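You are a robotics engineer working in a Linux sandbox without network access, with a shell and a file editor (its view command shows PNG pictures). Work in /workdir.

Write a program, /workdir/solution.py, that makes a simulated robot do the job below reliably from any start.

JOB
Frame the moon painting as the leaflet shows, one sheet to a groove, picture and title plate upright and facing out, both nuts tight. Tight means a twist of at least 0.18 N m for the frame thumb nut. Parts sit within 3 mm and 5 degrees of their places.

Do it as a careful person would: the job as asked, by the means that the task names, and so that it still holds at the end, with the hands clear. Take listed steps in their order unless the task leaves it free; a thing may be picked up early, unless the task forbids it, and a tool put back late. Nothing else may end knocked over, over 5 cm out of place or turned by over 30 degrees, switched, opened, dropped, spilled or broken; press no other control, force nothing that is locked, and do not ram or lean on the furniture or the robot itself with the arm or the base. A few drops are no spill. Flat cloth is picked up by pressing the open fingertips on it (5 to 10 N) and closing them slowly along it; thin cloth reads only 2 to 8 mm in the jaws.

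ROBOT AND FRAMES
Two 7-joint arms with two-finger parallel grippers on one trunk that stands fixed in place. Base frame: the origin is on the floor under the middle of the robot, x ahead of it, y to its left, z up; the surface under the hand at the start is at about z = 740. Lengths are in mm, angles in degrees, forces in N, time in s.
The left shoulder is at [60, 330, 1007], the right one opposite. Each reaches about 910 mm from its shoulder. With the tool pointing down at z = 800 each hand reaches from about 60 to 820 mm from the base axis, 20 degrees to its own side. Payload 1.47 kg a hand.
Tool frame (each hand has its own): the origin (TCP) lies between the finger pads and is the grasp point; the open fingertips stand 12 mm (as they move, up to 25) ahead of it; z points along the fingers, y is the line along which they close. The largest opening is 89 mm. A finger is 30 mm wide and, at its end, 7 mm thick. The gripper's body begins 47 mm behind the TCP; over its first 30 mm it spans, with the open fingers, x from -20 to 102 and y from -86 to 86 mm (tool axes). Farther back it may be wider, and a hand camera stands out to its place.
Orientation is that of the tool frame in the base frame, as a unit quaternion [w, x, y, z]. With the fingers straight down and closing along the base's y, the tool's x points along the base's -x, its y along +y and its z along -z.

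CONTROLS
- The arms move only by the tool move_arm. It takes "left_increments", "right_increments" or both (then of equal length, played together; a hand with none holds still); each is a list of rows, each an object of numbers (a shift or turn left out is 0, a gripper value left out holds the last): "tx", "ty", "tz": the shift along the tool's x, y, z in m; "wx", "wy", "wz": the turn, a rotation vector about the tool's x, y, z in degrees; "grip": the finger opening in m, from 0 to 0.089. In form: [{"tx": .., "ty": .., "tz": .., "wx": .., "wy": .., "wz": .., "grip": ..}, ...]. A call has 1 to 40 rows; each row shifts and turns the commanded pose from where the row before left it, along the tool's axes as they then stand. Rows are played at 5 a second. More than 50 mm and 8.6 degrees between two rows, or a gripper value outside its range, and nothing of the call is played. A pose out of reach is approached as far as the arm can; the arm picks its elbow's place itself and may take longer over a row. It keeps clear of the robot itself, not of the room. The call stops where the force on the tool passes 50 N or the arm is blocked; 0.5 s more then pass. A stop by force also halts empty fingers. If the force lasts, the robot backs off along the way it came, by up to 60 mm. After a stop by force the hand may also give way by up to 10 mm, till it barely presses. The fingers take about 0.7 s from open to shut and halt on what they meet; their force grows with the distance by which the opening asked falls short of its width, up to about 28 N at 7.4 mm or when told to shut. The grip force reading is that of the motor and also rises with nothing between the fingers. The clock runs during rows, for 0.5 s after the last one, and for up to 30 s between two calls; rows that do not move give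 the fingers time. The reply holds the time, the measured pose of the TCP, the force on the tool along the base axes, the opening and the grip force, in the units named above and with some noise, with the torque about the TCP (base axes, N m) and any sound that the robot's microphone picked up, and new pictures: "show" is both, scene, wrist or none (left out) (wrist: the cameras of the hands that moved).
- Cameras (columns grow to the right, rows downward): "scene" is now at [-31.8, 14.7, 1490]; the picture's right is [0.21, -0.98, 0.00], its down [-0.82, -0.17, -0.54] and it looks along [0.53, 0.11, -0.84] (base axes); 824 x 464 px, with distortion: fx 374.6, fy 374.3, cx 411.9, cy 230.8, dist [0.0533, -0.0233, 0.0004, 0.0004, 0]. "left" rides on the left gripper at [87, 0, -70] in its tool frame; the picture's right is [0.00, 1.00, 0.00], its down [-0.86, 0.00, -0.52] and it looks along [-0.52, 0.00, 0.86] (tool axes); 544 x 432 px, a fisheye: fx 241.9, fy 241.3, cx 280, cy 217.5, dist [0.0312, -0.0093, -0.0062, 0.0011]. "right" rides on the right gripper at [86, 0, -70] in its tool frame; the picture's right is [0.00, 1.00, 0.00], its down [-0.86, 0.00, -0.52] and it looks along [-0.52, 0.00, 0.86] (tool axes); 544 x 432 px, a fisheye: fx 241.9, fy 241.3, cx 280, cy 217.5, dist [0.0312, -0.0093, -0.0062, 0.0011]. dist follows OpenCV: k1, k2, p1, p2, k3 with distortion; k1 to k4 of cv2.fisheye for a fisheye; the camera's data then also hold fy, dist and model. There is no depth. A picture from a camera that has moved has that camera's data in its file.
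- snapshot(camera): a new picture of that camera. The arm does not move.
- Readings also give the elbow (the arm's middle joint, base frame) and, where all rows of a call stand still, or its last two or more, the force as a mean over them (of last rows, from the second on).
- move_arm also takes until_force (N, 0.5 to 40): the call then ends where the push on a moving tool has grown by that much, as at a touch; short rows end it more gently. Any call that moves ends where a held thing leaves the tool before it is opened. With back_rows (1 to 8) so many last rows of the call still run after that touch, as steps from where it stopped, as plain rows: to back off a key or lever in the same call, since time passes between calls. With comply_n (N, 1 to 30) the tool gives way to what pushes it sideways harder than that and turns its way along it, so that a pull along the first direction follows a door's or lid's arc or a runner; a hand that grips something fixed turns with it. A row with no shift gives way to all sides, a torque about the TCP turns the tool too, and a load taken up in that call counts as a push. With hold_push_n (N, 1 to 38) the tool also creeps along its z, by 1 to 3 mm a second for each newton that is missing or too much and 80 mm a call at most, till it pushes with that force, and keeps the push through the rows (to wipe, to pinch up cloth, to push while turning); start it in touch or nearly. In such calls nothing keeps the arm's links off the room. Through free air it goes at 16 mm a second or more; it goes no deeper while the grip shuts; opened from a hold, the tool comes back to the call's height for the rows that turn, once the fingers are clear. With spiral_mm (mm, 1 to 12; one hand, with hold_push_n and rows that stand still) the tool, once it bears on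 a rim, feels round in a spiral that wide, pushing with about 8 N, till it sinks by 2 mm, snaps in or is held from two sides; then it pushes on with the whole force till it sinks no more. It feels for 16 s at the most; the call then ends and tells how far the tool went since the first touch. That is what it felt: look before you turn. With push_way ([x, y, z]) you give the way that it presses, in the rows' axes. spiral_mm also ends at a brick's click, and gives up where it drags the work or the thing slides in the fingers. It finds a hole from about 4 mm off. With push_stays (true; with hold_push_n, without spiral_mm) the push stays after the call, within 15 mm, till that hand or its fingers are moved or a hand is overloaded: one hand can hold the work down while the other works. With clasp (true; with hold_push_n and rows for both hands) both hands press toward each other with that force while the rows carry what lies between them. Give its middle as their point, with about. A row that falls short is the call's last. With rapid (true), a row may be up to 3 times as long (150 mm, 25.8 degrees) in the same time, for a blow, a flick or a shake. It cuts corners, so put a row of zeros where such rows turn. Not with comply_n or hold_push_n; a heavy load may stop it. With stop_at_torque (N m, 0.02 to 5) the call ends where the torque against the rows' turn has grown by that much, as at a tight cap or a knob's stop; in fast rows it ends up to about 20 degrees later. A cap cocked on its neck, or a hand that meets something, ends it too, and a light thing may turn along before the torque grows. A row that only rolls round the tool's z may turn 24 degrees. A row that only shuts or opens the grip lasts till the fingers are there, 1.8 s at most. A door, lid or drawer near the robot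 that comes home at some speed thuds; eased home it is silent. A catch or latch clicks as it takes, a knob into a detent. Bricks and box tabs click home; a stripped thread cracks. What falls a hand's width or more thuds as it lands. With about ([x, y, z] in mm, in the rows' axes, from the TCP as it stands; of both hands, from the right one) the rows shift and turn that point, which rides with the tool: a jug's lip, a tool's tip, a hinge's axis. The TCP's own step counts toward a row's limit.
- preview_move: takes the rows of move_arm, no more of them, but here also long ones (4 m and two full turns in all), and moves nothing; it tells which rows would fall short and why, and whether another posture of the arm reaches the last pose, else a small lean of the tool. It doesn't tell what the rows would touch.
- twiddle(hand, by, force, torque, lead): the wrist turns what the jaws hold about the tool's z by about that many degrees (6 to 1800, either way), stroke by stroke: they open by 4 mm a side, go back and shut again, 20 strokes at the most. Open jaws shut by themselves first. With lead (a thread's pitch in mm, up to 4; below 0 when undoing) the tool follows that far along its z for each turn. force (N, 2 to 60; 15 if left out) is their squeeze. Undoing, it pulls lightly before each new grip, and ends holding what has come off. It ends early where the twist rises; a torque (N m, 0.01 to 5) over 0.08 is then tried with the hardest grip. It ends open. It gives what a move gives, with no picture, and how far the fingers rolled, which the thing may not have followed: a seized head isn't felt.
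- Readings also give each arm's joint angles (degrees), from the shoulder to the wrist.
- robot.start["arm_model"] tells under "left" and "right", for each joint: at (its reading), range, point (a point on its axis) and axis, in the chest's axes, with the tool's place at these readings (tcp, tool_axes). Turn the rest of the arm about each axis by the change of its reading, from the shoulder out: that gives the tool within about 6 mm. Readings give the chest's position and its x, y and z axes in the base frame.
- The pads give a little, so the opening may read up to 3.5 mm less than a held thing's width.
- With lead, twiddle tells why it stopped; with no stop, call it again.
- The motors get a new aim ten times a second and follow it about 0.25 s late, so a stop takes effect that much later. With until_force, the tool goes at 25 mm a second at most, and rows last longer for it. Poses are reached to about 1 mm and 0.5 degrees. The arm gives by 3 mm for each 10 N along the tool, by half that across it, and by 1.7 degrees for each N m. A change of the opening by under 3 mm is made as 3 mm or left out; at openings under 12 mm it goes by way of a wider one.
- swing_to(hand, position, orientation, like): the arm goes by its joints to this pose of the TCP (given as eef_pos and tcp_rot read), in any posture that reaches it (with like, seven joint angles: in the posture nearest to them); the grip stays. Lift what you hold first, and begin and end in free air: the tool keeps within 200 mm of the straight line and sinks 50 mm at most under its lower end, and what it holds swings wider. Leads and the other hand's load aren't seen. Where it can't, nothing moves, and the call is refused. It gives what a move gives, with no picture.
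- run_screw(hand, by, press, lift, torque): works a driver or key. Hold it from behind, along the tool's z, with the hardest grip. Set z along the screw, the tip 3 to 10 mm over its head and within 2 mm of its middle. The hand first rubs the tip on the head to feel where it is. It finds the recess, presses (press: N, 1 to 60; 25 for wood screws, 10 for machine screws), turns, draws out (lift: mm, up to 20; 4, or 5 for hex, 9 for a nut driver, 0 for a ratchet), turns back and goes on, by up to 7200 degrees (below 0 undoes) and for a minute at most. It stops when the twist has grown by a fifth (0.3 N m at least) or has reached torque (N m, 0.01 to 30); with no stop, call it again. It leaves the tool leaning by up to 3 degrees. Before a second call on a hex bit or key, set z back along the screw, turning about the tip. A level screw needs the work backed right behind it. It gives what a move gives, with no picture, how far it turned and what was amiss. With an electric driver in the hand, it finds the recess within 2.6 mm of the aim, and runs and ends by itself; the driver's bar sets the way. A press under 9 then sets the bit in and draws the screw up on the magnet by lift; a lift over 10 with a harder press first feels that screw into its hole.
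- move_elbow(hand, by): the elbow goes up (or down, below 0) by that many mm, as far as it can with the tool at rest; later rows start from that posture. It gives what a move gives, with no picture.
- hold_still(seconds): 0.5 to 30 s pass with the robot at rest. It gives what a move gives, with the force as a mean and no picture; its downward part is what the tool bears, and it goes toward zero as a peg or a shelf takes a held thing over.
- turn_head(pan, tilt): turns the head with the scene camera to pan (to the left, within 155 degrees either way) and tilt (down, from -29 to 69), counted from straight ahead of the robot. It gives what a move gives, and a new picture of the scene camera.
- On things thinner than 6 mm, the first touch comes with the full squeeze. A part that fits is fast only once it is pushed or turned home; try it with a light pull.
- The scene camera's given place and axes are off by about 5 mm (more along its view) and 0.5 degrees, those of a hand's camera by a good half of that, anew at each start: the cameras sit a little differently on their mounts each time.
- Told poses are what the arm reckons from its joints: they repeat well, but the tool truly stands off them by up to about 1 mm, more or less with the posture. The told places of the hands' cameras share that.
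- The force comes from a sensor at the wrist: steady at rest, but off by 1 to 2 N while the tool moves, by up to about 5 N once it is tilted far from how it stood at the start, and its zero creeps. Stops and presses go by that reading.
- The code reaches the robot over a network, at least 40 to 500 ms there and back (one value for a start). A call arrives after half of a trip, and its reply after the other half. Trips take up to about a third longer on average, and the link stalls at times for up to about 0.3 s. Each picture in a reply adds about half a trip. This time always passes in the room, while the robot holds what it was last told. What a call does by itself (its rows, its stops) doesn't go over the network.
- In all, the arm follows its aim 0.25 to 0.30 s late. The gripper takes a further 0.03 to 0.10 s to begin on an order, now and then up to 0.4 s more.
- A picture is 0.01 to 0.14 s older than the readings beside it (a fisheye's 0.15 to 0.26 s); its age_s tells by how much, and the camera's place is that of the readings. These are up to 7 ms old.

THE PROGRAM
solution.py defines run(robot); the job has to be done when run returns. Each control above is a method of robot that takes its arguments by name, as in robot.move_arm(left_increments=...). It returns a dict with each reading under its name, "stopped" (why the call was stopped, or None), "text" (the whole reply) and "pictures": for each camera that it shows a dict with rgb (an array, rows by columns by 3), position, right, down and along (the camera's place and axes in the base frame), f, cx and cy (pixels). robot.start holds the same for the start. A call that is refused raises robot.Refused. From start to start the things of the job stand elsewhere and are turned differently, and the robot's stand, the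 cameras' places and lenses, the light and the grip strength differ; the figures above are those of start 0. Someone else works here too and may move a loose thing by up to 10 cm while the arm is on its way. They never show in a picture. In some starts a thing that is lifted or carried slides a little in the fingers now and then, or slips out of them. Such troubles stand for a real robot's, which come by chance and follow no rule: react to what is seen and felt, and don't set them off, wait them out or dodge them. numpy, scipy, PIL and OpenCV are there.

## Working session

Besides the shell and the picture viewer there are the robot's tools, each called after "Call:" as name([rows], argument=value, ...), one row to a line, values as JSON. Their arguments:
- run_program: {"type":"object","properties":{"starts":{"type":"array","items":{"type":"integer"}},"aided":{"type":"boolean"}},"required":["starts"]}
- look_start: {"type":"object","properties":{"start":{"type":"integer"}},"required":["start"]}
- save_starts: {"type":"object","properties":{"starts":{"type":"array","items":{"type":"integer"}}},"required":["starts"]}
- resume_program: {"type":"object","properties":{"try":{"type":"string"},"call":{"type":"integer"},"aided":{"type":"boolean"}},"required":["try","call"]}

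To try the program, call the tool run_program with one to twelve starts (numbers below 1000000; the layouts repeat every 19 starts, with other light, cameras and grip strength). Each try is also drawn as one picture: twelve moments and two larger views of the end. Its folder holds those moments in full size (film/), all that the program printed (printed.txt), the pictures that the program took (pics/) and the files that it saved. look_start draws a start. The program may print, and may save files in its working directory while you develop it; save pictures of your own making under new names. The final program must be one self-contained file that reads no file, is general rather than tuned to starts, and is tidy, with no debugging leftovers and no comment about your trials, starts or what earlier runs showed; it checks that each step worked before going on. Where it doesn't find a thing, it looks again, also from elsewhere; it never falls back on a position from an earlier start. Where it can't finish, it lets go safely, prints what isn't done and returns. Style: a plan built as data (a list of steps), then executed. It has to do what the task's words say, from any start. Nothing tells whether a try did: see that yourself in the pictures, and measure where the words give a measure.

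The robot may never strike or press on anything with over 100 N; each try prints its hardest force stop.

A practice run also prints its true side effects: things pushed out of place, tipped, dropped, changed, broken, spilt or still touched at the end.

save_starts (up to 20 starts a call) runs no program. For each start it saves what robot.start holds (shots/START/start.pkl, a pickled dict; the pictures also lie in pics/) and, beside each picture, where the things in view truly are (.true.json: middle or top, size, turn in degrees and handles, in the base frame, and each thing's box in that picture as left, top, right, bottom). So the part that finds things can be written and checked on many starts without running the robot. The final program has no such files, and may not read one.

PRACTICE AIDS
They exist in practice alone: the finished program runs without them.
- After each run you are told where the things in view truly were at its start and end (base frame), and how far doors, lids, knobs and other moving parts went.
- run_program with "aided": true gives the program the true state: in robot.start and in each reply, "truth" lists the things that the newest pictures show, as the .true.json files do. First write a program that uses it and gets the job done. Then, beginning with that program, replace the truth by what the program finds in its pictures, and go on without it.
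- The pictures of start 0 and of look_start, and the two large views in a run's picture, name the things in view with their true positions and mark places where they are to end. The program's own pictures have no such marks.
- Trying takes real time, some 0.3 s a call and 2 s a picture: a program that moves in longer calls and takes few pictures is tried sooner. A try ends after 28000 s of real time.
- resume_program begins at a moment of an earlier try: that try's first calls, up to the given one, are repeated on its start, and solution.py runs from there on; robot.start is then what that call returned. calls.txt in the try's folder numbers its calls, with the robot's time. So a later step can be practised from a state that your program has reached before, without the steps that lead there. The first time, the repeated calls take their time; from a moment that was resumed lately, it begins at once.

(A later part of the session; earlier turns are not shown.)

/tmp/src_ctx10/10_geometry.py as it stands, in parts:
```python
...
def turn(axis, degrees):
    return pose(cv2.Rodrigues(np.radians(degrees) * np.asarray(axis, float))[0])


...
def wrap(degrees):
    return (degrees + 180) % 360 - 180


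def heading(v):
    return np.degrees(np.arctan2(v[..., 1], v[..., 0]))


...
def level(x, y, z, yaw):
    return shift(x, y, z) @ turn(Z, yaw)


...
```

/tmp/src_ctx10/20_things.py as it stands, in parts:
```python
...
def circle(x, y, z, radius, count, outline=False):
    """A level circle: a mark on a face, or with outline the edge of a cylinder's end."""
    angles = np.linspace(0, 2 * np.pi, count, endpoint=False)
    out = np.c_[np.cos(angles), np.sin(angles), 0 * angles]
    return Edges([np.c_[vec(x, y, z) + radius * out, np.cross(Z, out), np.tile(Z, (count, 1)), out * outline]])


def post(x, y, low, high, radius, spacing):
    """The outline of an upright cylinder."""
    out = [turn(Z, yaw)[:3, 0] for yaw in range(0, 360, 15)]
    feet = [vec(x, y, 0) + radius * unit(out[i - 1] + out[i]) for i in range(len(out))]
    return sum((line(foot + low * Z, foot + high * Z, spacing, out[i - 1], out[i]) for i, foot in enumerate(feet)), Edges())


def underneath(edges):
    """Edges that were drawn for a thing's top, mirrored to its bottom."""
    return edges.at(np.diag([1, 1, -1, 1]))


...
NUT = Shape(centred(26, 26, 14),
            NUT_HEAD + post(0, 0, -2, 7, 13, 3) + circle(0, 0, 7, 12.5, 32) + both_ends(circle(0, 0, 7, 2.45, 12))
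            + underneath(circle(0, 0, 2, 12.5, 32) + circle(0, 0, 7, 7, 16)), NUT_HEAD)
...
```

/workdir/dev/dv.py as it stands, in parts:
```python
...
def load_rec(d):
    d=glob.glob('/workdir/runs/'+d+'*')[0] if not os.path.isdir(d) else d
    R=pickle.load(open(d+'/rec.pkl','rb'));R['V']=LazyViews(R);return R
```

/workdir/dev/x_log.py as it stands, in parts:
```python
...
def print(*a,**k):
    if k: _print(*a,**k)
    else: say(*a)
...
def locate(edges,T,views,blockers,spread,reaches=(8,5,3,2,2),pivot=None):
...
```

```bash
cd /workdir; cat src/80_steps* src/90_plan*; cat dev/build.sh; cat dev/x_flip.py; cat dev/t_nutpic.py; cat dev/dv.py
```

```text
# ---------------------------------------------------------------- the steps

# The path along which a part is rubbed over the rim of its pocket or slot, and how far it is turned to and fro.
RUBS = {SIDE: (((0, 0), (0, 0), (1.2, 0), (0, 1.2), (-1.2, 0), (0, -1.2), (0, 0)), 2.0),
        PLATE: (((0, 0), (0, 0), (0, 2), (0, -2), (1.2, -2), (1.2, 2), (-1.2, 2), (-1.2, -2), (0, 0)), 0.7)}
THREAD = 6.0                        # how far a nut has to be screwed down


class Odds:
    """How likely a seat is to be off from where the pictures put it, across the frame and along it."""

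    SPACING = 0.25
    SPOTS = grid(np.arange(-2, 2.1, SPACING), np.arange(-6, 6.1, SPACING))
    PLAY = vec(0.9, 1.1)            # how far off a part may be and still go in

    def __init__(self):
        self.odds = (1 + (self.SPOTS ** 2).sum(-1) / 4) ** -2.5
        self.errors = [vec(0, 0)]   # by how much the hand came off its aims

    def aim(self):
        best = ndimage.gaussian_filter(self.odds, 0.7 * self.PLAY / self.SPACING).argmax()
        return self.SPOTS.reshape(-1, 2)[best] - np.mean(self.errors, 0)

    def rule_out(self, aim, reached, bearing):
        """Take in a try that failed. A part that bore on one end was probably too far toward that end."""
        self.errors.append(np.clip(reached - aim, -1, 1))
        across, along = np.moveaxis((aim + self.errors[-1] - self.SPOTS) / self.PLAY, 2, 0)
        self.odds *= 1 - 0.8 * np.exp(-across ** 4 - along ** 4)
        self.odds *= 1 + 0.7 * np.tanh(bearing / 50) * np.tanh(along / 1.5) * np.exp(-(across / 2) ** 2)


class Insert:
    """A step: lower a part onto its seat on the foot.

    hover is the height over the seat at which it is lined up. aside is how far behind that the hand has to be
    for its camera to see the frame past the part.
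    """

    def __init__(self, title, name, seat, hover, turns=(0,), aside=0.0):
        self.title, self.name, self.seat = title, name, seat
        self.hover, self.turns, self.aside = hover, turns, aside

    def is_done(self, scene):
        return scene.fitted(self.seat) is not None

    def attempt(self, worker):
        scene, parts = worker.scene, worker.scene.free(self.name)
        if not parts:
            raise Trouble(f'no {self.name} is to be seen')
        for part in parts:
            if not part.sure:
                worker.inspect(part)
        shape, goals = parts[0].shape, np.array([scene.foot @ self.seat @ turn(Z, yaw) for yaw in self.turns])
        ready = [part for part in parts if part.ready]
        move = worker.choose(ready, FITTING[shape], goals, self.hover, release=24 * (shape is SHEET))
        if move is None:
            worker.set_right(parts[0])
            return
        seat = inverse(scene.foot) @ move.goal
        worker.take(move)
        worker.carry(raised(scene.foot @ shift(self.aside) @ seat, self.hover + 16))
        try:
            self.fit(worker, seat)
        except Slipped:
            if self.height(worker, seat) > self.hover - 8:
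                raise
            worker.part_with()      # it was on its way in, and may have dropped onto its seat
            worker.withdraw(move.hand)
        else:
            worker.let_go()
        move.part.seat = seat
        scene.move_foot(scene.foot)
        worker.confirm(move.part, move.hand)

    def fit(self, worker, seat):
        """Try for the seat, each time where the tries before leave it likeliest."""
        hand, shape, odds = worker.move.hand, worker.move.part.shape, Odds()
        for _ in range(12):
            self.line_up(worker, seat)
            free, aim = hand.wrench, odds.aim()
            if self.lower(worker, shift(*aim) @ seat):
                return
            reached = self.off_seat(worker, seat)[:2]
            odds.rule_out(aim, reached, self.bearing_point(worker, free) if shape is SHEET else 0)
        hand.move(raised(hand.aim, self.hover - self.height(worker, seat)), 8)
        raise Trouble(f'the {self.name} does not go in')

    def line_up(self, worker, seat):
        """Bring the held part over its seat, by pictures that show both."""
        scene, hand = worker.scene, worker.move.hand
        if self.height(worker, seat) < self.hover - 3:
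            hand.move(raised(hand.aim, self.hover - self.height(worker, seat)), 8)
        for tried in range(4):
            wanted = raised(scene.foot @ shift(self.aside) @ seat, self.hover) @ inverse(worker.held)
            if tried and distance(hand.aim, wanted) < 2.5 and angle(hand.aim, wanted) < 1:
                break
            if hand.settle(wanted, until_force=4):      # it has slid down in the fingers
                sag = max(self.height(worker, seat) - self.hover + 8, 0)
                worker.held = inverse(hand.pose) @ raised(hand.pose @ worker.held, -sag)
                hand.move(raised(hand.aim, 10))
            view = hand.look()
            if not scene.track_foot([view], [box.at(hand.pose) for box in worker.load(hand)], search=True):
                raise Trouble('the frame is not where it was')
            worker.sight_held(view)
        if self.aside:
            hand.settle(raised(scene.foot @ seat, self.hover) @ inverse(worker.held))

    def off_seat(self, worker, seat):
        """Where the held part is from its seat, in the foot's axes."""
        return (inverse(worker.scene.foot) @ worker.move.hand.pose @ worker.held - seat)[:3, 3]

    def height(self, worker, seat):
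        return self.off_seat(worker, seat)[2]

    def lower(self, worker, seat):
        """Lower the held part to where it can be let go. False if it is stopped before that."""
        hand, shape = worker.move.hand, worker.move.part.shape
        goal, force = worker.scene.foot @ seat @ inverse(worker.held), 3.5
        release, slack = 0.0, 4.0 if shape is RAIL else 2.5
        if shape is SHEET:
            tips = min(box.at(inverse(worker.held)).skin(50)[:, 2].min() for box in finger_boxes(14))
            release = SHEET.high[2] - tips + 2
        for _ in range(4):
            heights = np.arange(release - 2.5 * (shape is not SHEET), self.height(worker, seat), 3)[::-1]
            hand.follow([raised(goal, height) for height in heights], until_force=force)
            height = self.height(worker, seat)
            if height - release < slack:
                return True
            bottom = seat[2, 3] + height + shape.low[2]
            if shape in RUBS and height < 8:
                return self.find_pocket(worker, seat)
            if shape is PLATE or shape is SHEET and bottom > SIDE_TOP - 8:
                break
            if bottom > ROD_TOP - 14:
                hand.press(8)
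                if shape is not NUT and self.height(worker, seat) > height - 1.5:
                    hand.press(6, spiral_mm=2.5)
                if shape is NUT or self.height(worker, seat) < slack:
                    return self.height(worker, seat) < slack
                goal = shift(*0.6 * (hand.pose @ worker.held - goal @ worker.held)[:2, 3]) @ goal
            elif force == 10:
                break
            force = 10
        return False

    def find_pocket(self, worker, seat):
        """Rub a side or the plate over the foot until it has sunk in. True if it has."""
        path, yaw = RUBS[worker.move.part.shape]
        for slide in np.diff(path, axis=0):
            worker.rub(4.5, worker.scene.foot[:3, :2] @ slide, yaw)
            if self.height(worker, seat) < 3.5:
                worker.move.hand.press(5)
                break
        return self.height(worker, seat) < 2.5

    def bearing_point(self, worker, free):
        """Where along the frame the held part bears on it. free is the wrench without any touch."""
        hand, foot = worker.move.hand, worker.scene.foot
        for _ in range(5):
            hand.follow([raised(hand.aim, -0.7)] * 2)
            if (push := hand.wrench - free)[2] > 1.6:
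                return 1000 * push[3:] @ foot[:3, 0] / push[2] + (inverse(foot) @ hand.pose)[1, 3]
        return 0.0


class Tighten:
    """A step: screw down the nut that sits on a rod."""

    def __init__(self, title, seat):
        self.title, self.seat = title, seat

    def is_done(self, scene):
        return scene.fitted(self.seat).tight

    def attempt(self, worker):
        nut = worker.scene.fitted(self.seat)
        hand = self.surround(worker, nut)
        for _ in range(5):
            if stopped := hand.call('twiddle', hand=hand.name, by=1300, force=15, torque=0.25, lead=1.0):
                break
        nut.seat = raised(nut.seat, self.seat[2, 3] - nut.seat[2, 3])
        worker.scene.move_foot(worker.scene.foot)
        nut.tight = 'rose to the torque' in stopped
        hand.grip(44)
        hand.move(raised(hand.aim, 35))
        worker.confirm(nut, hand)

    def surround(self, worker, nut):
        """Bring the open fingers of the better placed hand round the nut. Gives that hand."""
        poses = np.array([levelled(nut.pose) @ pointing_down(0, 0, 20.5, yaw) for yaw in range(0, 360, 15)])
        costs = np.array([hand.effort(raised(poses, 35)) + np.abs(hand.roll(poses)) / 90 for hand in worker.hands])
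        number, yaw = np.unravel_index(costs.argmin(), costs.shape)
        hand, goal = worker.hands[number], poses[yaw]
        if not worker.travel(hand, raised(goal, 35)):
            raise Trouble('the nut is out of reach')
        hand.grip(44)
        hand.settle(raised(goal, 20))
        view = hand.look()
        worker.scene.track_foot([view])
        T, fit = locate(NUT.edges, nut.pose, [view], [], (2, 2, 2, 0.1, 0.1, 1))
        goal[:2, 3] = (at_height(T, nut.pose[2, 3], view.eye) if fit.support > 0.5 else nut.pose)[:2, 3]
        hand.follow([raised(goal, height) for height in range(18, -1, -3)], until_force=5)
        return hand


# ---------------------------------------------------------------- the plan

NUT_SEATS = [shift(FRAME_X, y, SIDE_TOP + 14 + 7) for y in (ROD_Y, -ROD_Y)]

PLAN = [
    Insert('left side', 'side', level(FRAME_X, POCKET_Y, FLOOR + 56, -90), hover=145),
    Insert('right side', 'side', level(FRAME_X, -POCKET_Y, FLOOR + 56, 90), hover=145),
    *[Insert(name, name, shift(FRAME_X + x, 0, FOOT_TOP + 52.5), hover=115)
      for name, x in zip(('backing board', 'painting', 'mount', 'pane'), GROOVES)],
    Insert('top rail', 'rail', shift(FRAME_X, 0, SIDE_TOP + 7), hover=35, turns=(0, 180), aside=55),
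    Insert('left nut', 'nut', raised(NUT_SEATS[0], THREAD), hover=16, turns=range(0, 360, 15)),
    Tighten('left nut tight', NUT_SEATS[0]),
    Insert('right nut', 'nut', raised(NUT_SEATS[1], THREAD), hover=16, turns=range(0, 360, 15)),
    Tighten('right nut tight', NUT_SEATS[1]),
    Insert('title plate', 'plate', shift(SLOT_X, 0, FLOOR + 11), hover=16),
]


def execute(plan, worker):
    """Work at the first step that is not done, until none is left. After a trouble, recover first."""
    attempts, upset = dict.fromkeys(plan, 0), False
    while step := next((step for step in plan if not step.is_done(worker.scene)), None):
        attempts[step] += 1
        if attempts[step] > 20:
            raise Trouble(f'the step "{step.title}" keeps failing')
        try:
            if upset:
                worker.recover()
            else:
                step.attempt(worker)
            upset = False
        except Trouble as trouble:
            print(f'{step.title}: {trouble}; looking again.')
            worker.take_note(trouble)
            upset = True


def run(robot):
    worker = Worker(robot)
    try:
        worker.survey()
        execute(PLAN, worker)
    except Trouble as trouble:
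        left = itertools.dropwhile(lambda step: worker.scene and step.is_done(worker.scene), PLAN)
        print(f'Stopped: {trouble}. Not done: {", ".join(step.title for step in left)}.')
    worker.finish()
#!/bin/bash
# build.sh [extra files]: concatenate the sources into solution.py
cd /workdir; cat src/*.py "$@" > solution.py; python3 -m py_compile solution.py && wc -l solution.py


UPSTEEP=[Grasp(pointing_down(0,0,7,yaw,pitch)@shift(x,0,bite-tip_reach(26)),26,40,2) for yaw in range(0,360,30) for pitch,x,bite in ((-60,7.5,5.5),(-45,8.5,6),(45,-8.5,6),(-30,6,6))]
def scramble(w,nut,lean,drop=0):
    goals,costs=w.resting_goals(nut,[turn(Y,lean)])
    rooms=np.array([np.linalg.norm((inverse(w.scene.board)@g)[:2,3]-(-70,-30))/50 for g in goals])
    if m:=w.choose([nut],UPSTEEP,goals,30,10,rooms):
        w.take(m)
        if drop: w.carry(raised(m.goal,drop));nut.sure=False;w.let_go()
        else: w.put_down(m.goal)
        return True
    goals,costs=w.resting_goals(nut,[np.eye(4)])
    costs=np.min([w.pick_costs(nut,goals[::12],g).min(0) for g in UPSTEEP[::4]],axis=0).repeat(12)
    m=w.choose([nut],FITTING[NUT],goals,30,0,costs)
    w.take(m);w.put_down(m.goal);return False
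def execute(plan,w):
    last=None;cases=itertools.cycle([(90,0),(75,0),(105,0),(105,50),(90,50)]);case=next(cases);did=''
    for k in range(22):
        try:
            nuts=w.scene.free('nut')
            nut=min(nuts,key=lambda p:distance(p.pose,last if last is not None else w.scene.board@shift(-100)))
            w.inspect(nut);t=tilt(nut.pose)
            log('STATE after',did,'tilt %.0f'%t,'moved',last is not None and '%.0f'%offset(last,nut.pose))
            if t>3: did='set_right %.0f'%t;w.set_right(nut)
            else:
                did=case
                if scramble(w,nut,*case): case=next(cases)
                else: did='shift'
            last=nut.pose
        except Trouble as e:
            say(e);w.take_note(e)
            try: w.recover()
            except Trouble as e: say(e);w.take_note(e)
from dv import *
ims=[]
for spec in sys.argv[1:]:
    run,n=spec.split(':');R=load_rec(run)
    for k in range(4):
        v=R['V'][int(n)+k];ts=[t for t in v.truth if 'nut' in t['name']]
        if not ts: continue
        t=min(ts,key=lambda t:np.linalg.norm(v.eye-t['centre']));u=v.project(np.array([t['centre']]))[0]
        im=cv2.getRectSubPix(v.rgb[:,:,::-1].copy(),(70,70),tuple(map(float,u)));im=cv2.resize(im,None,fx=4,fy=4,interpolation=cv2.INTER_CUBIC)
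        cv2.putText(im,'%s %d'%(v.n,t['tilt']),(2,14),0,.5,(0,0,255),1);ims.append(im)
cv2.imwrite('/tmp/n.png',tile(ims,4))
import sys,glob,json,pickle,os
src=''.join(open(f).read() for f in sorted(glob.glob(os.environ.get('SRC','/workdir/src')+'/*.py')))
exec(compile(src,'src','exec'))
_View=View
class View(_View):
    def __init__(s,picture,mount=None,opening=None,tool=None):
        if mount is not None and tool is None: tool=camera_pose(picture)@inverse(mount.told)
        _View.__init__(s,picture,mount,opening,tool);s.opening=opening
np.set_printoptions(precision=2,suppress=True,linewidth=170)
def loadpic(png):
    d=json.load(open(png.replace('.png','.json')));d['rgb']=cv2.imread(png)[:,:,::-1].copy();return d
def qpose(r,h):
    q=r[h+'_tcp_rot'];return pose(Rotation.from_quat([q[1],q[2],q[3],q[0]]).as_matrix(),r[h+'_eef_pos'])
def tile(ims,cols):
    H=max(i.shape[0] for i in ims);W=max(i.shape[1] for i in ims)
    rows=(len(ims)+cols-1)//cols
    M=np.zeros((rows*H,cols*W,3),np.uint8)
    for k,i in enumerate(ims):
        if i.ndim==2: i=np.dstack([i]*3)
        M[k//cols*H:k//cols*H+i.shape[0],k%cols*W:k%cols*W+i.shape[1]]=i
    return M
def draw(view,terms=(),x=None,sc=2,crop=None,pts=None):
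    im=cv2.resize(view.rgb[:,:,::-1],None,fx=sc,fy=sc,interpolation=cv2.INTER_CUBIC)
    for t in terms:
        if t.view is not view: continue
        px=view.pixels(place(t.where(x),t.points));m=t.misses(x)
        for p,mm,s in zip(px,m,t.strength):
            c=(0,255,0) if abs(mm)<0.9 and s>0.3 else (0,0,255)
            cv2.circle(im,tuple(int(round(a)) for a in (p+0.5)*sc-0.5),1 if sc>1.5 else 0,c,-1)
    if pts is not None:
        for p in view.project(pts): cv2.circle(im,tuple(int(round(a)) for a in (p+0.5)*sc-0.5),1 if sc>1.5 else 0,(255,0,255),-1)
    if crop: im=im[int(crop[1]*sc):int(crop[3]*sc),int(crop[0]*sc):int(crop[2]*sc)]
    return im
def ortho(view,T,ur,vr,sc=10,gr=5,gamma=0.7):
    U,V=np.meshgrid(np.arange(ur[0],ur[1],1/sc),np.arange(vr[0],vr[1],1/sc))
    m=view.project(place(T,np.stack([U,V,0*U],-1))).astype(np.float32)
    im=cv2.remap(view.rgb,m[...,0],m[...,1],cv2.INTER_CUBIC)[:,:,::-1].copy()
    im=(255*(im/255.)**gamma).astype(np.uint8)
    if gr:
        for a in np.arange(np.ceil(ur[0]/gr)*gr,ur[1],gr):
            for b in np.arange(np.ceil(vr[0]/gr)*gr,vr[1],gr):
                cv2.circle(im,(int(round((a-ur[0])*sc)),int(round((b-vr[0])*sc))),1,(0,255,0),-1)
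            cv2.putText(im,'%d'%a,(int((a-ur[0])*sc)-6,10),0,0.35,(0,255,255),1)
        for b in np.arange(np.ceil(vr[0]/gr)*gr,vr[1],gr): cv2.putText(im,'%d'%b,(0,int((b-vr[0])*sc)+4),0,0.35,(0,255,255),1)
    return im
def load_survey(d):
    S=pickle.load(open(d+'/survey.pkl','rb'))
    Ms={}
    for h,T in S['mounts'].items():
        m=Mount.__new__(Mount);m.told=T;m.error=np.eye(4);Ms[h]=m
    V=[View(p,Ms.get(h),o) for h,p,o in S['views']]
    return V,Ms,S['truth']
def tpose(t,dy=90): return level(*t['centre'],t['yaw']+dy)
def named(tr,n): return [t for t in tr if t['name']==n]
def P4(a): return level(a[0],a[1],a[2],a[3])
def edge_offsets(terms,x,minn=20,tol=1.8):
    import collections
    acc=collections.defaultdict(list)
    for t in terms:
        m=t.misses(x);T=t.where(x);base=t.view.pixels(place(T,t.points))
        D=np.stack([((t.view.pixels(place(T,t.points+0.1*e))-base)*t.normals).sum(1)/0.1 for e in np.eye(3)],1)
        for p,mm,dd,s in zip(t.points,m,D,t.strength):
            ax=np.abs(dd).argmin() if np.abs(dd).min()<0.02 else None
            i=np.abs(t.edges.rows[:,:3]-p).sum(1).argmin(); ax=np.abs(t.edges.rows[i,3:6]).argmax()
            if s>.5 and abs(mm)<tol: acc[(getattr(t,'tag',''),'xyz'[ax],tuple(float(round(v,2)) for v in np.delete(p,ax)))].append(np.r_[np.delete(dd,ax),-mm])
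    for k in sorted(acc):
        a=np.array(acc[k])
        if len(a)<minn: continue
        w=np.ones(len(a))
        for it in range(5):
            N=a[:,:2].T@(a[:,:2]*w[:,None])+0.3*np.eye(2);s=np.linalg.solve(N,a[:,:2].T@(w*a[:,2]));r=a[:,:2]@s-a[:,2];w=1/(1+(r/0.5)**2)
        print(k,len(a),'->',np.array(k[2])+s,'+-',0.4*np.sqrt(np.diag(np.linalg.inv(N))),'rms %.2f'%np.median(np.abs(r)))
def layout(s):
    th={}
    for c in ['scene','left','right']:
        for t in json.load(open(f'/workdir/shots/{s%19}/pics/000_{c}.true.json'))['things']: th[(t['name'],tuple(t['centre']))]=t
    return list(th.values())
_ls=load_survey
def load_survey(d):
    V,Ms,_=_ls(d);return V,Ms,layout(int(d.split('start')[1]))
SURVEYS={int(d.split('start')[1]):d for d in sorted(glob.glob('/workdir/runs/02[12]_start*'))}
def calibrated(s,redo=False):
    d=SURVEYS[s];V,Ms,tr=load_survey(d);W=[v for v in V if v.mount]
    if redo or not os.path.exists(d+'/cal.pkl'):
        B0=find_board(W);B,F,sup=calibrate(W,B0)
        pickle.dump((B,F,sup,{k:m.error for k,m in Ms.items()},B0),open(d+'/cal.pkl','wb'))
    B,F,sup,E,B0=pickle.load(open(d+'/cal.pkl','rb'))
    for k in E: Ms[k].error=E[k]
    return dict(V=W,Ms=Ms,tr=tr,B=B,F=F,sup=sup,B0=B0,scene=V[0])
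def xyz(T): return np.r_[T[:3,3],heading(T[:3,0])]
def why(w,part,T,opening,heights):
    poses=[backed_off(T,h) for h in heights];boxes=gripper_boxes(opening);obs=w.scene.obstacles(part)+w.scene.grounds()
    g=np.array([[clearance(poses,[b],[o]).min() for o in obs] for b in boxes]);i,j=np.unravel_index(g.argmin(),g.shape)
    return 'gap %.1f box %d vs %s at %s'%(g.min(),i,(2*obs[j].half).round(),(inverse(w.scene.board)@obs[j].middle)[:3,3].round())
class LazyViews:
    def __init__(s,R): s.R=R;s.Ms={};s.c={}
    def __len__(s): return len(s.R['pics'])
    def __getitem__(s,n):
        if isinstance(n,slice): return [s[i] for i in range(*n.indices(len(s)))]
        if n not in s.c:
            if len(s.c)>40: s.c.pop(next(iter(s.c)))
            p=s.R['pics'][n]
            if p['hand'] not in s.Ms:
                m=Mount.__new__(Mount);m.told=p['told'];m.error=s.R['errors'][p['hand']];s.Ms[p['hand']]=m
            pic=dict(p['picture']);pic['rgb']=cv2.imdecode(pic['rgb'],1)
            v=View(pic,s.Ms[p['hand']],p['opening'],p.get('tool'));v.n=n;v.truth=p['truth'];v.why=p['why'];v.t=p['t'];v.hand=p['hand'];s.c[n]=v
        return s.c[n]
def load_rec(d):
    d=glob.glob('/workdir/runs/'+d+'*')[0] if not os.path.isdir(d) else d
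    R=pickle.load(open(d+'/rec.pkl','rb'));R['V']=LazyViews(R);return R
```

```bash
cd /workdir; cat dev/t_nut.py; echo ------; cat dev/x_log.py; echo -----; cat dev/fake.py; echo ----; cat dev/t_flip.py; ls runs | tail -30
```

```text
import sys;sys.path.insert(0,'/workdir/dev')
from dv import *
import collections
M=np.diag([1,1,-1,1])
top=circle(0,0,7,12.5,32)+circle(0,0,7,2.45,12)
under=(circle(0,0,2,12.5,32)+circle(0,0,7,7,16)+circle(0,0,7,2.45,12)).at(M)
def out(r1,r2,n): return circle(0,0,7,r1,n,True)+circle(0,0,2,r2,n,True).at(M)+post(0,0,-2,7,13,3)
models={'old':both_ends(top),'new':top+under+out(12.5,12.5,24),'new13':top+under+out(12.7,12.9,24)}
acc=collections.defaultdict(list)
for run in sys.argv[1:]:
    R=load_rec(run);V=R['V']
    for r in R['rec']:
        if r['name']!='NUT' or r['who']=='pin_down': continue
        views=[V[n] for n in r['views']];bl=[Box(*b) for b in r['blockers']]
        ts=[t for t in views[-1].truth if 'nut' in t['name'] and np.linalg.norm(r['R'][:3,3]-t['centre'])<8]
        if not ts or ts[0]['tilt']>4: continue
        for k,e in models.items():
            T,fit=locate(e,r['T'],views,bl,r['spread'],r['reaches'],r['pivot'])
            T=at_height(T,ts[0]['centre'][2],views[-1].eye) if r['who']!='shows_seated' else T
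            d=views[-1].tool[:3,:3].T@(T[:3,3]-ts[0]['centre'])
            acc[r['who'],k].append(np.r_[d[:2],fit.support,fit.count])
    del R,V
for k in sorted(acc):
    a=np.array(acc[k]);print(k,len(a),'mean',a.mean(0),'sd',a.std(0)[:2],'min sup',np.sort(a[:,2])[:3])
------


import pickle, sys, time, traceback
np.set_printoptions(precision=1,suppress=True,linewidth=200)
LOG=open('log.txt','w');ALL=open('all.txt','w');PICS=[];REC=[];CALLS=[0];W=[];T0=time.time()
def log(*a): print('[%d]'%CALLS[0],*a,file=LOG,flush=True)
_print=print
def say(*a): _print(*a); _print('[%d] SAY'%CALLS[0],*a,file=LOG,flush=True)
def print(*a,**k):
    if k: _print(*a,**k)
    else: say(*a)
_call=Hand.call
def call(self,control,**k):
    try: return _call(self,control,**k)
    finally:
        CALLS[0]+=1;r=self.reply;rows=k.get(self.name+'_increments',[])
        _print(CALLS[0],self.name[0],sys._getframe(2).f_code.co_name,sys._getframe(3).f_code.co_name,len(rows),np.round(self.pose[:3,3],1).tolist(),np.round(turn_vector(self.pose@DOWN),2).tolist(),self.reading('joint angles').round().tolist(),file=ALL,flush=True)
        if r.get('stopped') or r.get('sound') or control!='move_arm' or 'until_force' in k or 'hold_push_n' in k or 'stop_at_torque' in k or np.linalg.norm(self.reading('contact_force'))>5 or self.reading('elbow')[2]<1000 or any('grip' in q for q in rows):
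            log('  t%.0f'%r['t'],self.name[0],control[:4],len(rows),' '.join('%s=%s'%(q[:6],k[q]) for q in k if 'increments' not in q and q not in('hand','push_way','position','orientation')),'p',self.pose[:3,3],'F',self.reading('contact_force'),'T',self.reading('wrist_torque').round(2).tolist(),'op',self.opening,'elb %.0f'%self.reading('elbow')[2],(r.get('stopped') or '').replace('the force on the tool changed by as much as was asked','TOUCH').replace(' (left hand)','').replace(' (right hand)','').split('; the commanded')[0][:150],r.get('sound') or '')
Hand.call=call
_look=Hand.look
def look(self):
    v=_look(self);v.n=len(PICS);v.truth=self.reply.get('truth') or [];v.hand=self.name
    PICS.append(dict(hand=self.name,picture=v.picture,opening=self.opening,tool=v.tool,truth=v.truth,told=self.mount.told,error=self.mount.error.copy(),why=sys._getframe(1).f_code.co_name,t=self.reply['t']));return v
Hand.look=look
SHAPES={'SIDE':SIDE,'RAIL':RAIL,'NUT':NUT,'SHEET':SHEET,'PLATE':PLATE,'FOOT':FOOT}
_locate=locate
def locate(edges,T,views,blockers,spread,reaches=(8,5,3,2,2),pivot=None):
    R,fit=_locate(edges,T,views,blockers,spread,reaches,pivot);who=sys._getframe(1).f_code.co_name
    if who=='fit_from': who='foot/'+sys._getframe(2+(sys._getframe(2).f_code.co_name=='<listcomp>')+1).f_code.co_name
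    if who not in('pin_down','find_flat') and views:
        name=next((n for n,s in SHAPES.items() if s.edges is edges),'FOOT' if who.startswith('foot') else 'other');d=inverse(T)@R;e=''
        C=R@shift(z=77) if name=='FOOT' else R
        ts=[t for t in getattr(views[-1],'truth',[]) if np.linalg.norm(C[:3,3]-t['centre'])<25 and 'board' not in t['name'][8:] or t['name']=='backing board' and np.linalg.norm(C[:3,3]-t['centre'])<25]
        if ts:
            t=min(ts,key=lambda t:np.linalg.norm(C[:3,3]-t['centre']));e='err %s tilt %.1f/%d'%(C[:3,3]-t['centre'],min(tilt(R),180-tilt(R)),t['tilt'])
        if who=='in_stand' or sys._getframe(2).f_code.co_name=='in_stand': STAND.append((R,fit.support,fit.count,e))
        elif who=='sight_held': HELD.append((R,fit.support,fit.count,e))
        else: log(who,name,'v',[v.n for v in views if hasattr(v,'n')][:3],'sup %.2f n %d'%(fit.support,fit.count),'d',(R-T)[:3,3],'%.1f'%angle(R,T),e)
        REC.append(dict(who=who,name=name,rows=edges.rows if name in('other','FOOT') and edges is not FRAME_EDGES else None,T=T,R=R,views=[getattr(v,'n',-1) for v in views],blockers=[(b.low,b.high,b.T) for b in blockers],spread=spread,reaches=reaches,pivot=pivot,support=fit.support))
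    return R,fit
HELD=[]
_sh=Worker.sight_held
def sight_held(self,view,*a):
    HELD.clear();old=self.held
    try: return _sh(self,view,*a)
    finally:
        R=view.tool@self.held;h=min(HELD,key=lambda h:distance(h[0],R)+angle(h[0],R));d=self.held@inverse(old)
        log('held v',view.n,'sup %.2f n %d x%d'%(h[1],h[2],len(HELD)),'d',(self.held-old)[:3,3],turn_vector(d),h[3])
Worker.sight_held=sight_held
STAND=[]
_is=Scene.in_stand
def in_stand(self,part,views):
    STAND.clear();T,s=_is(self,part,views);h=max(STAND,key=lambda h:h[1])
    log('stand',part.name,[v.n for v in views][:3],'sup',[round(h[1],2) for h in STAND],'d',(T-part.pose)[:3,3],h[3]);return T,s
Scene.in_stand=in_stand
_bp=Insert.bearing_point
def bearing_point(self,w,free):
    r=_bp(self,w,free);log('BEARS %.0f'%r,(w.move.hand.wrench-free).round(2).tolist());return r
Insert.bearing_point=bearing_point
_lo=Insert.lower
def lower(self,w,seat):
    r=_lo(self,w,seat);h=w.move.hand;log('LOWER',self.name,r,'aim',(seat-self.seat)[:2,3],'at',(inverse(w.scene.foot)@h.pose@w.held-self.seat)[:3,3],'turn',turn_vector(h.pose@w.held@inverse(w.scene.foot@seat)));return r
Insert.lower=lower
_take=Worker.take
def take(self,m):
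    log('TAKE',m.part.name,m.hand.name,'lean %.0f>%.0f'%(tilt(m.pick@DOWN),tilt(m.stops[-1]@DOWN)),'slant %.0f op %.0f'%(angle(m.grasp.T,m.grasp.entry),m.grasp.opening),'feels'*m.grasp.feels,'w',m.grasp.width,'cost %.1f'%m.grasp.cost,'at',(inverse(self.scene.board)@m.part.pose)[:3,3],'tilt %.0f'%tilt(m.part.pose),'to',(inverse(self.scene.board)@m.goal)[:3,3],'t%.0f'%tilt(m.goal),'cpu %.0f'%time.process_time());return _take(self,m)
Worker.take=take
_fl=Scene.find_loose
def find_loose(self,views):
    r=_fl(self,views);log('FOUND',[(p.name,(inverse(self.board)@p.pose)[:3,3].round().tolist(),round(float(tilt(p.pose))),bool(p.sure)) for p in self.parts if p.seat is None and p.shape is not SHEET and not p.stand],'missing',r);return r
Scene.find_loose=find_loose
TN={'backing board':'backing board','painting':'moon painting','mount':'window mount','pane':'acrylic pane','plate':'title plate'}
_ff=Scene.find_flat
def find_flat(self,part,views,scatters=()):
    T0=part.pose;r=_ff(self,part,views,scatters);t=[t for v in views for t in v.truth if t['name']==TN[part.name]]
    log('FLAT',part.name,r,'v',[v.n for v in views],'at',(inverse(self.board)@part.pose)[:3,3],'normal %.0f'%np.degrees(np.arccos(abs(part.pose[2,0]))),'stand'*bool(part.stand),t and 'err %s tilt %.0f/%d'%(part.pose[:3,3]-t[0]['centre'],tilt(part.pose),t[0]['tilt']))
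    REC.append(dict(who='flat',name=part.name,T=T0,R=part.pose,views=[v.n for v in views],found=r));return r
Scene.find_flat=find_flat
_of=Scene.orient_flat
def orient_flat(self,part,views):
    _of(self,part,views);t=[t for v in views for t in v.truth if t['name']==TN[part.name]]
    if part.name in SIGNS: log('ORIENT',part.name,[round(float(SIGNS[part.name][0](v,part.pose,self.board)),2) for v in views if unit(part.pose[:3,3]-v.eye)@part.pose[:3,0]>0.3],'tilt %.0f/%s'%(tilt(part.pose),t and t[0]['tilt']),'facing %.1f'%(part.pose[:3,0]@self.board[:3,0]))
Scene.orient_flat=orient_flat
_ch=Worker.choose
def choose(self,parts,*a,**k):
    m=_ch(self,parts,*a,**k)
    if m is None and parts:
        log('NO MOVE',parts[0].name,len(a[1]));REC.append(dict(who='nomove',name=parts[0].name,views=[],foot=self.scene.foot,parts=[(p.name,p.pose,p.seat,p is parts[0]) for p in self.scene.parts]))
    return m
Worker.choose=choose
_fn=Scene.find_near
def find_near(self,part,views):
    r=_fn(self,part,views);ts=[t for v in views for t in v.truth if np.linalg.norm(part.pose[:3,3]-t['centre'])<20]
    t=ts and min(ts,key=lambda t:np.linalg.norm(part.pose[:3,3]-t['centre']))
    log('NEAR',part.name,bool(r),'v',[v.n for v in views],'at',(inverse(self.board)@part.pose)[:3,3],'tilt %.0f'%tilt(part.pose),t and 'err %s /%d'%(part.pose[:3,3]-t['centre'],t['tilt']));return r
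Scene.find_near=find_near
_init=Worker.__init__
def init(self,robot): _init(self,robot);W.append(self)
Worker.__init__=init
_run=run
def run(robot):
    try: _run(robot)
    except Exception: _print(traceback.format_exc()[-700:]);log(traceback.format_exc())
    sc=W[0].scene
    for p in PICS:
        p['picture']=dict(p['picture']);p['picture']['rgb']=cv2.imencode('.png',np.ascontiguousarray(p['picture']['rgb']))[1]
    pickle.dump(dict(pics=PICS,rec=REC,errors={h.name:h.mount.error for h in W[0].hands},board=sc and sc.board,foot=sc and sc.foot,leaflet=sc and sc.leaflet),open('rec.pkl','wb'))
    log('END real %.0f cpu %.0f pics %d'%(time.time()-T0,time.process_time(),len(PICS)))
-----
from dv import *
import time
class FakeHand(Hand):
    wound_up=False
    def __init__(s,name):
        s.name=name;s.sign=1 if name=='left' else -1;s.shoulder=vec(60,330*s.sign,1007)
        s.rest=shift(*s.shoulder)@pointing_down(220,240*s.sign,90,130*s.sign)
    def can_visit(s,stops): return True
class Stop(Exception): pass
def fake_worker(sc):
    w=Worker.__new__(Worker);w.hands=[FakeHand('left'),FakeHand('right')];w.held=None;w.failures=[];w.scene=sc
    def take(m): raise Stop(m)
    w.park=lambda h:None;w.take=take;w.inspect=lambda p:None
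    return w
def desc(m,B):
    st=np.array(m.stops)
    return '%s w%d op%.0f c%.1f lean %.0f>%.0f sp%.0f roll %.0f>%.0f to %s t%.0f'%(m.hand.name[0],m.grasp.width,m.grasp.opening,m.grasp.cost,tilt(st[1]@DOWN),tilt(st[-1]@DOWN),m.hand.spare_reach(st).min(),m.hand.roll(st[1]),m.hand.roll(st[-1]),(inverse(B)@m.goal)[:3,3].round().astype(int).tolist(),tilt(m.goal))
def chain(w,step,n=5):
    "moves until the step's part is fitted"
    sc=w.scene;out=[]
    for k in range(n):
        try: step.attempt(w)
        except Stop as e: m=e.args[0]
        except Trouble as e: out.append(str(e));return out,False
        out.append(desc(m,sc.board));m.part.pose=m.goal;m.part.stand=sc.stand_of(m.part.shape,m.goal)
        if m.hover==step.hover: m.part.seat=inverse(sc.foot)@m.goal;return out,True
        if m.part.shape is NUT: m.part.pose=laid_flat(NUT,m.goal,sc.board)
        if m.part.shape is SHEET and m.part.name!='painting': sc.orient_flat(m.part,[])
    return out,False
def scene_of(s):
    f='/workdir/dev/scene_%d.pkl'%s;c=calibrated(s);sc=Scene(c['B']);sc.move_foot(c['F']);sc.find_standing(c['V'],c['scene'])
    if not os.path.exists(f):
        sc.leaflet=find_leaflet(c['V']+[c['scene']],c['B']);sc.find_loose(c['V'])
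        pickle.dump((sc.leaflet,[(p.name,p.pose) for p in sc.parts if p.shape not in STANDS]),open(f,'wb'))
    else:
        sc.leaflet,ps=pickle.load(open(f,'rb'));sc.parts+=[Part(n,dict(side=SIDE,rail=RAIL,nut=NUT)[n],T) for n,T in ps]
    return sc
----
from fake import *
rng=np.random.default_rng(1)
for s in map(int,sys.argv[1:]):
    sc=scene_of(s);w=fake_worker(sc)
    for step in PLAN[:7]: chain(w,step)
    nuts=sc.free('nut');sc.parts.remove(nuts[1]);nut=nuts[0]
    for k in range(5):
        while True:
            xy=rng.uniform((-140,-330),(140,330));T=sc.board@level(*xy,7,rng.uniform(0,360))@turn(Y,180)
            if k==0: T=sc.board@level(38,200,7,20)@turn(Y,180)
            if clearance([T],[NUT],sc.things(nut))[0]>0: break
        nut.pose=T;nut.seat=None;out=[];t0=time.time()
        for n in range(4):
            try: PLAN[7].attempt(w)
            except Stop as e: m=e.args[0]
            except Trouble as e: out.append(str(e));break
            out.append(desc(m,sc.board))
            if m.hover==16: break
            if tilt(m.goal)>70:
                nut.pose=shift(*m.goal[:2,3],sc.board[2,3]+13)@level(0,0,0,heading(m.goal[:3,2]))@turn(Y,90)@turn(Z,rng.uniform(0,360))
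            else: nut.pose=laid_flat(NUT,m.goal,sc.board)
        print(s,(inverse(sc.board)@T)[:2,3].round(),' | '.join(out),'%.0fs'%(time.time()-t0),flush=True)
036_start65
036_start66
037_start38
037_start39
037_start40
037_start42
037_start43
037_start44
037_start45
037_start46
037_start47
037_start50
037_start51
037_start53
038_start67
038_start68
038_start69
038_start70
038_start71
038_start72
038_start73
038_start74
038_start75
038_start76
038_start77
038_start78
039_start70
039_start71
040_start70
040_start71
```

```bash
cd /workdir; for s in 70 71; do echo == $s; grep "STATE\|NEAR\|SAY\|NO MOVE" runs/040_start$s/log.txt | cut -c1-210 | head -60; done
```

```text
== 70
[40] NEAR nut True v [12, 13, 14, 15] at [-149.    57.5    7.1] tilt 0 err [-0.   0.1 -1.2] /0
[40] STATE after  tilt 0 moved False
[68] NEAR nut True v [19, 20, 21, 22] at [  11.3 -166.8   13.9] tilt 87 err [ 0.8  0.6 -0.4] /90
[68] STATE after (90, 0) tilt 87 moved 3
[78] SAY it slipped out of the left hand
[121] NEAR nut True v [37, 38, 39, 40] at [  21.4 -172.     7.2] tilt 0 err [ 0.9  1.3 -1. ] /0
[121] STATE after set_right 87 tilt 0 moved 11
[121] NO MOVE nut 864
[152] NEAR nut True v [44, 45, 46, 47] at [-109.   170.3    7.1] tilt 0 err [-0.8  1.1 -1.1] /0
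[152] STATE after shift tilt 0 moved 1
[179] NEAR nut True v [51, 52, 53, 54] at [-110.4  182.7    7.2] tilt 0 err [ 0.1  0.5 -1.1] /0
[179] STATE after (75, 0) tilt 0 moved 13
[188] SAY it slipped out of the left hand
[230] NEAR nut True v [69, 70, 71, 72] at [-111.   182.1    7.2] tilt 0 err [-0.5  0.9 -1.1] /0
[230] STATE after (105, 0) tilt 0 moved 13
[257] NEAR nut True v [76, 77, 78, 79] at [-104.8  155.9    7.1] tilt 0 err [ 0.2  0.6 -1.2] /0
[257] STATE after (105, 0) tilt 0 moved 16
[280] NEAR nut False v [82, 83, 84, 85] at [-110.3  170.8   63.6] tilt 105 []
[280] SAY the nut is not where it was
[320] NEAR nut True v [98, 99, 100, 101] at [-97.  157.    7.3] tilt 0 err [-0.   0.6 -1. ] /0
[320] STATE after (105, 50) tilt 0 moved 19
[347] NEAR nut False v [104, 105, 106, 107] at [-89.8 150.8  62.7] tilt 90 []
[347] SAY the nut is not where it was
[387] NEAR nut True v [120, 121, 122, 123] at [-93.7 150.3  13.9] tilt 90 err [ 0.2  0.8 -0.4] /90
[387] STATE after (90, 50) tilt 90 moved 4
[387] NO MOVE nut 864
[414] NEAR nut True v [127, 128, 129, 130] at [-111.7  166.     7.1] tilt 0 err [-0.5  0.9 -1.1] /0
[414] STATE after set_right 90 tilt 0 moved 5
[442] NEAR nut True v [134, 135, 136, 137] at [-116.2  175.8   12.9] tilt 74 err [ 1.1 -0.3 -1.3] /90
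[442] STATE after (90, 0) tilt 74 moved 9
[442] NO MOVE nut 864
[445] SAY the nut is not where it was
[486] NEAR nut True v [151, 152, 153, 154] at [-119.   178.8   12.5] tilt 81 err [-1.6  2.8 -1.8] /90
[486] STATE after set_right 74 tilt 81 moved 13
[486] NO MOVE nut 864
[492] SAY the nut is not where it was
[532] NEAR nut True v [169, 170, 171, 172] at [-118.8  178.7   14. ] tilt 81 err [-1.4  2.7 -0.2] /90
[532] STATE after set_right 81 tilt 81 moved 12
[532] NO MOVE nut 864
[559] NEAR nut True v [176, 177, 178, 179] at [-112.4  166.6    7.2] tilt 180 err [-0.3  0.4 -1. ] /180
[559] STATE after set_right 81 tilt 180 moved 5
[559] NO MOVE nut 864
[559] NO MOVE nut 864
[587] NEAR nut True v [183, 184, 185, 186] at [-111.   173.7   12.8] tilt 82 err [-1.7  3.6 -1.5] /90
[587] STATE after set_right 180 tilt 82 moved 4
[587] NO MOVE nut 864
[616] NEAR nut True v [190, 191, 192, 193] at [-113.8 -287.3    7.1] tilt 180 err [ 0.3  0.6 -1.2] /180
[616] STATE after set_right 82 tilt 180 moved 5
[616] NO MOVE nut 864
[616] NO MOVE nut 864
[643] NEAR nut True v [197, 198, 199, 200] at [-107.8  173.6   13.6] tilt 81 err [-1.5  3.3 -0.6] /90
[643] STATE after set_right 180 tilt 81 moved 4
[643] NO MOVE nut 864
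[652] SAY it slipped out of the left hand
[694] NEAR nut True v [214, 215, 216, 217] at [-91.3 172.3   7.2] tilt 180 err [ 0.   0.8 -1. ] /180
[694] STATE after set_right 81 tilt 180 moved 19
[694] NO MOVE nut 864
[694] NO MOVE nut 864
[720] NEAR nut True v [221, 222, 223, 224] at [-108.2  168.7   12.7] tilt 78 err [ 1.  -0.5 -1.5] /90
[720] STATE after set_right 180 tilt 78 moved 2
== 71
[41] NEAR nut True v [12, 13, 14, 15] at [-68.9  91.4   7. ] tilt 0 err [ 0.4  1.2 -0.9] /0
[41] STATE after  tilt 0 moved False
[71] NEAR nut True v [19, 20, 21, 22] at [-92.2 143.4  14.5] tilt 94 err [1.2 1.1 0.7] /90
[71] STATE after (90, 0) tilt 94 moved 6
[71] NO MOVE nut 864
[74] SAY the nut is not where it was
[116] NEAR nut True v [36, 37, 38, 39] at [-92.3 143.1  14.2] tilt 93 err [1.1 0.9 0.3] /90
[116] STATE after set_right 94 tilt 93 moved 7
[116] NO MOVE nut 864
[145] NEAR nut True v [43, 44, 45, 46] at [-91.4 146.7   7.4] tilt 0 err [-0.   0.5 -0.5] /0
[145] STATE after set_right 93 tilt 0 moved 3
[174] NEAR nut True v [50, 51, 52, 53] at [-90.9 128.1  13.5] tilt 92 err [ 0.4  1.9 -0.3] /90
[174] STATE after (75, 0) tilt 92 moved 2
[174] NO MOVE nut 864
[202] NEAR nut True v [57, 58, 59, 60] at [-91.5 146.8   7.3] tilt 0 err [-0.1  0.5 -0.6] /0
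[202] STATE after set_right 92 tilt 0 moved 4
[230] NEAR nut True v [64, 65, 66, 67] at [-71.8 158.4   7.3] tilt 0 err [-0.4  1.1 -0.6] /0
[230] STATE after (105, 0) tilt 0 moved 20
[257] NEAR nut True v [70, 71, 72, 73] at [-72.5 162.    7.3] tilt 0 err [-0.1  0.8 -0.6] /0
[257] STATE after (105, 50) tilt 0 moved 20
[282] NEAR nut False v [76, 77, 78, 79] at [-89.7 130.1  62.3] tilt 90 []
[282] SAY the nut is not where it was
[324] NEAR nut True v [92, 93, 94, 95] at [-89.3 110.1   7.3] tilt 180 err [-0.   0.8 -0.6] /180
[324] STATE after (90, 50) tilt 180 moved 20
[324] NO MOVE nut 864
[324] NO MOVE nut 864
[324] NO MOVE nut 864
[352] NEAR nut True v [99, 100, 101, 102] at [-88.6 148.1   7.4] tilt 180 err [ 0.8  0.9 -0.5] /180
[352] STATE after set_right 180 tilt 180 moved 3
[352] NO MOVE nut 864
[352] NO MOVE nut 864
[352] NO MOVE nut 864
[382] NEAR nut True v [106, 107, 108, 109] at [-87.7 150.3   7.7] tilt 180 err [-0.3  1.1 -0.2] /180
[382] STATE after set_right 180 tilt 180 moved 2
[382] NO MOVE nut 864
[382] NO MOVE nut 864
[382] NO MOVE nut 864
[410] NEAR nut True v [113, 114, 115, 116] at [-88.1 150.1   4.7] tilt 8 err [ 0.3 -0.1 -3.2] /180
[410] STATE after set_right 180 tilt 8 moved 2
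[440] NEAR nut True v [120, 121, 122, 123] at [-89.2 148.4   7.5] tilt 180 err [ 0.2  0.2 -0.4] /180
[440] STATE after set_right 8 tilt 180 moved 2
[440] NO MOVE nut 864
[440] NO MOVE nut 864
[440] NO MOVE nut 864
[468] NEAR nut True v [127, 128, 129, 130] at [-88.  149.3   4.6] tilt 9 err [ 0.4  0.1 -3.3] /180
[468] STATE after set_right 180 tilt 9 moved 2
[498] NEAR nut True v [134, 135, 136, 137] at [-89.2 148.6   7.4] tilt 180 err [ 0.2  0.3 -0.5] /180
[498] STATE after set_right 9 tilt 180 moved 2
[498] NO MOVE nut 864
[498] NO MOVE nut 864
[498] NO MOVE nut 864
[527] NEAR nut True v [141, 142, 143, 144] at [-91.4 147.8   3.9] tilt 4 err [-0.1  0.6 -4. ] /180
[527] STATE after set_right 180 tilt 4 moved 2
[555] NEAR nut True v [148, 149, 150, 151] at [-89.3 150.1   7.8] tilt 180 err [ 0.1  0.9 -0.1] /180
[555] STATE after set_right 4 tilt 180 moved 1
[555] NO MOVE nut 864
[555] NO MOVE nut 864
[555] NO MOVE nut 864
[584] NEAR nut True v [155, 156, 157, 158] at [-90.1 152.1   7.7] tilt 180 err [ 0.3  0.9 -0.2] /180
[584] STATE after set_right 180 tilt 180 moved 2
```

```bash
cd /workdir/dev; cat > t_rim.py <<'EOF'
from dv import *
cases={'040_start70':[19,120,134,151,169,183,197,221],'040_start71':[19,36,50]}
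collar=post(0,0,-7,-2,7,2)+underneath(circle(0,0,7,7,16,outline=True))
models={'now':NUT.edges,'collar':NUT.edges+collar}
for run,ns in cases.items():
    R=load_rec(run);V=R['V'];B=R['board']
    for n in ns:
        views=[V[n+k] for k in range(4)]
        ts=[t for v in views for t in v.truth if 'nut' in t['name'] and t['tilt']>60]
        t=ts[0];print(run,n,t['centre'],t['yaw'],t['tilt'],t.get('size'))
        for k,e in models.items():
            res=[]
            for yaw in range(0,360,20):
                T0=level(t['centre'][0],t['centre'][1],B[2,3]+13,yaw)@turn(Y,90)
                T,fit=locate(e,T0,views,[],(4,4,0.5,0.2,0.2,8),(6,4,3,2,2))
                res.append((fit.support,heading(T[:3,2]),*(T[:3,3]-t['centre'])[:2]))
            res.sort(reverse=True);best=res[0];opp=next(r for r in res if abs(wrap(r[1]-best[1]))>120)
            print('   ',k,np.array(best),np.array(opp))
EOF
python3 t_rim.py
```

```text
040_start70 19 [400.0, 2.0, 765.0] -121.0 90 [26.0, 26.0, 14.0]
    now [  0.73 149.86   0.8    0.41] [  0.47 -44.51  -1.66   2.5 ]
    collar [  0.69 148.64   0.74   0.48] [  0.47 -44.81  -1.51   2.46]
040_start70 120 [302.0, 321.0, 765.0] 2.0 90 [26.0, 26.0, 14.0]
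    now [  0.78 -87.83   0.04   0.76] [ 0.44 76.23 -0.53 -2.33]
    collar [  0.78 -89.83   0.2    0.62] [ 0.38 75.92 -0.5  -2.28]
040_start70 134 [279.0, 348.0, 765.0] 29.0 90 [26.0, 26.0, 14.0]
    now [  0.57 118.75   0.38   0.21] [  0.37 -77.89  -0.67   2.67]
    collar [  0.65 118.57   0.27   0.31] [  0.38 -61.05  -0.05   1.04]
040_start70 151 [279.0, 348.0, 765.0] 29.0 90 [26.0, 26.0, 14.0]
    now [  0.78 118.8    0.21  -0.12] [  0.39 -61.67  -0.36   0.87]
    collar [  0.74 118.89   0.2   -0.07] [  0.44 -61.19  -0.31   0.74]
040_start70 169 [279.0, 348.0, 765.0] 29.0 90 [26.0, 26.0, 14.0]
    now [  0.71 119.04   0.53   0.03] [  0.37 -42.03  -1.04   1.5 ]
    collar [  0.68 118.91   0.39   0.05] [  0.41 -60.87  -0.08   1.15]
040_start70 183 [287.0, 342.0, 765.0] -149.0 90 [26.0, 26.0, 14.0]
    now [  0.68 120.62   0.34   0.24] [  0.36 -79.33  -0.21   2.64]
    collar [  0.71 120.51   0.28   0.33] [  0.37 -60.58  -0.11   1.03]
040_start70 197 [290.0, 342.0, 765.0] -150.0 90 [26.0, 26.0, 14.0]
    now [  0.73 120.     0.41   0.33] [  0.36 -40.16  -1.49   1.62]
    collar [  0.7  119.87   0.35   0.4 ] [  0.36 -59.42   0.13   0.93]
040_start70 221 [287.0, 341.0, 765.0] -151.0 90 [26.0, 26.0, 14.0]
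    now [  0.7  118.82  -0.21   0.17] [  0.35 -41.74  -1.81   1.78]
    collar [  0.69 118.58  -0.26   0.29] [  0.31 -76.63  -0.8    1.81]
040_start71 19 [292.0, 247.0, 765.0] -59.0 90 [26.0, 26.0, 14.0]
    now [   0.75 -149.37    0.98    0.47] [ 0.45 40.06 -1.91 -1.68]
    collar [   0.75 -149.59    0.84    0.38] [ 0.39 41.79 -1.55 -1.67]
040_start71 36 [292.0, 247.0, 765.0] -59.0 90 [26.0, 26.0, 14.0]
    now [   0.65 -148.13    0.84    0.65] [ 0.43 40.62 -1.65 -1.26]
    collar [   0.7  -149.12    0.83    0.56] [ 0.41 41.04 -1.44 -1.41]
040_start71 50 [294.0, 231.0, 765.0] 1.0 90 [26.0, 26.0, 14.0]
    now [  0.8  -87.53   0.38   1.77] [ 0.64 94.66  0.65 -2.8 ]
    collar [  0.8  -87.75   0.42   1.7 ] [ 0.43 80.17 -0.03 -1.29]
```

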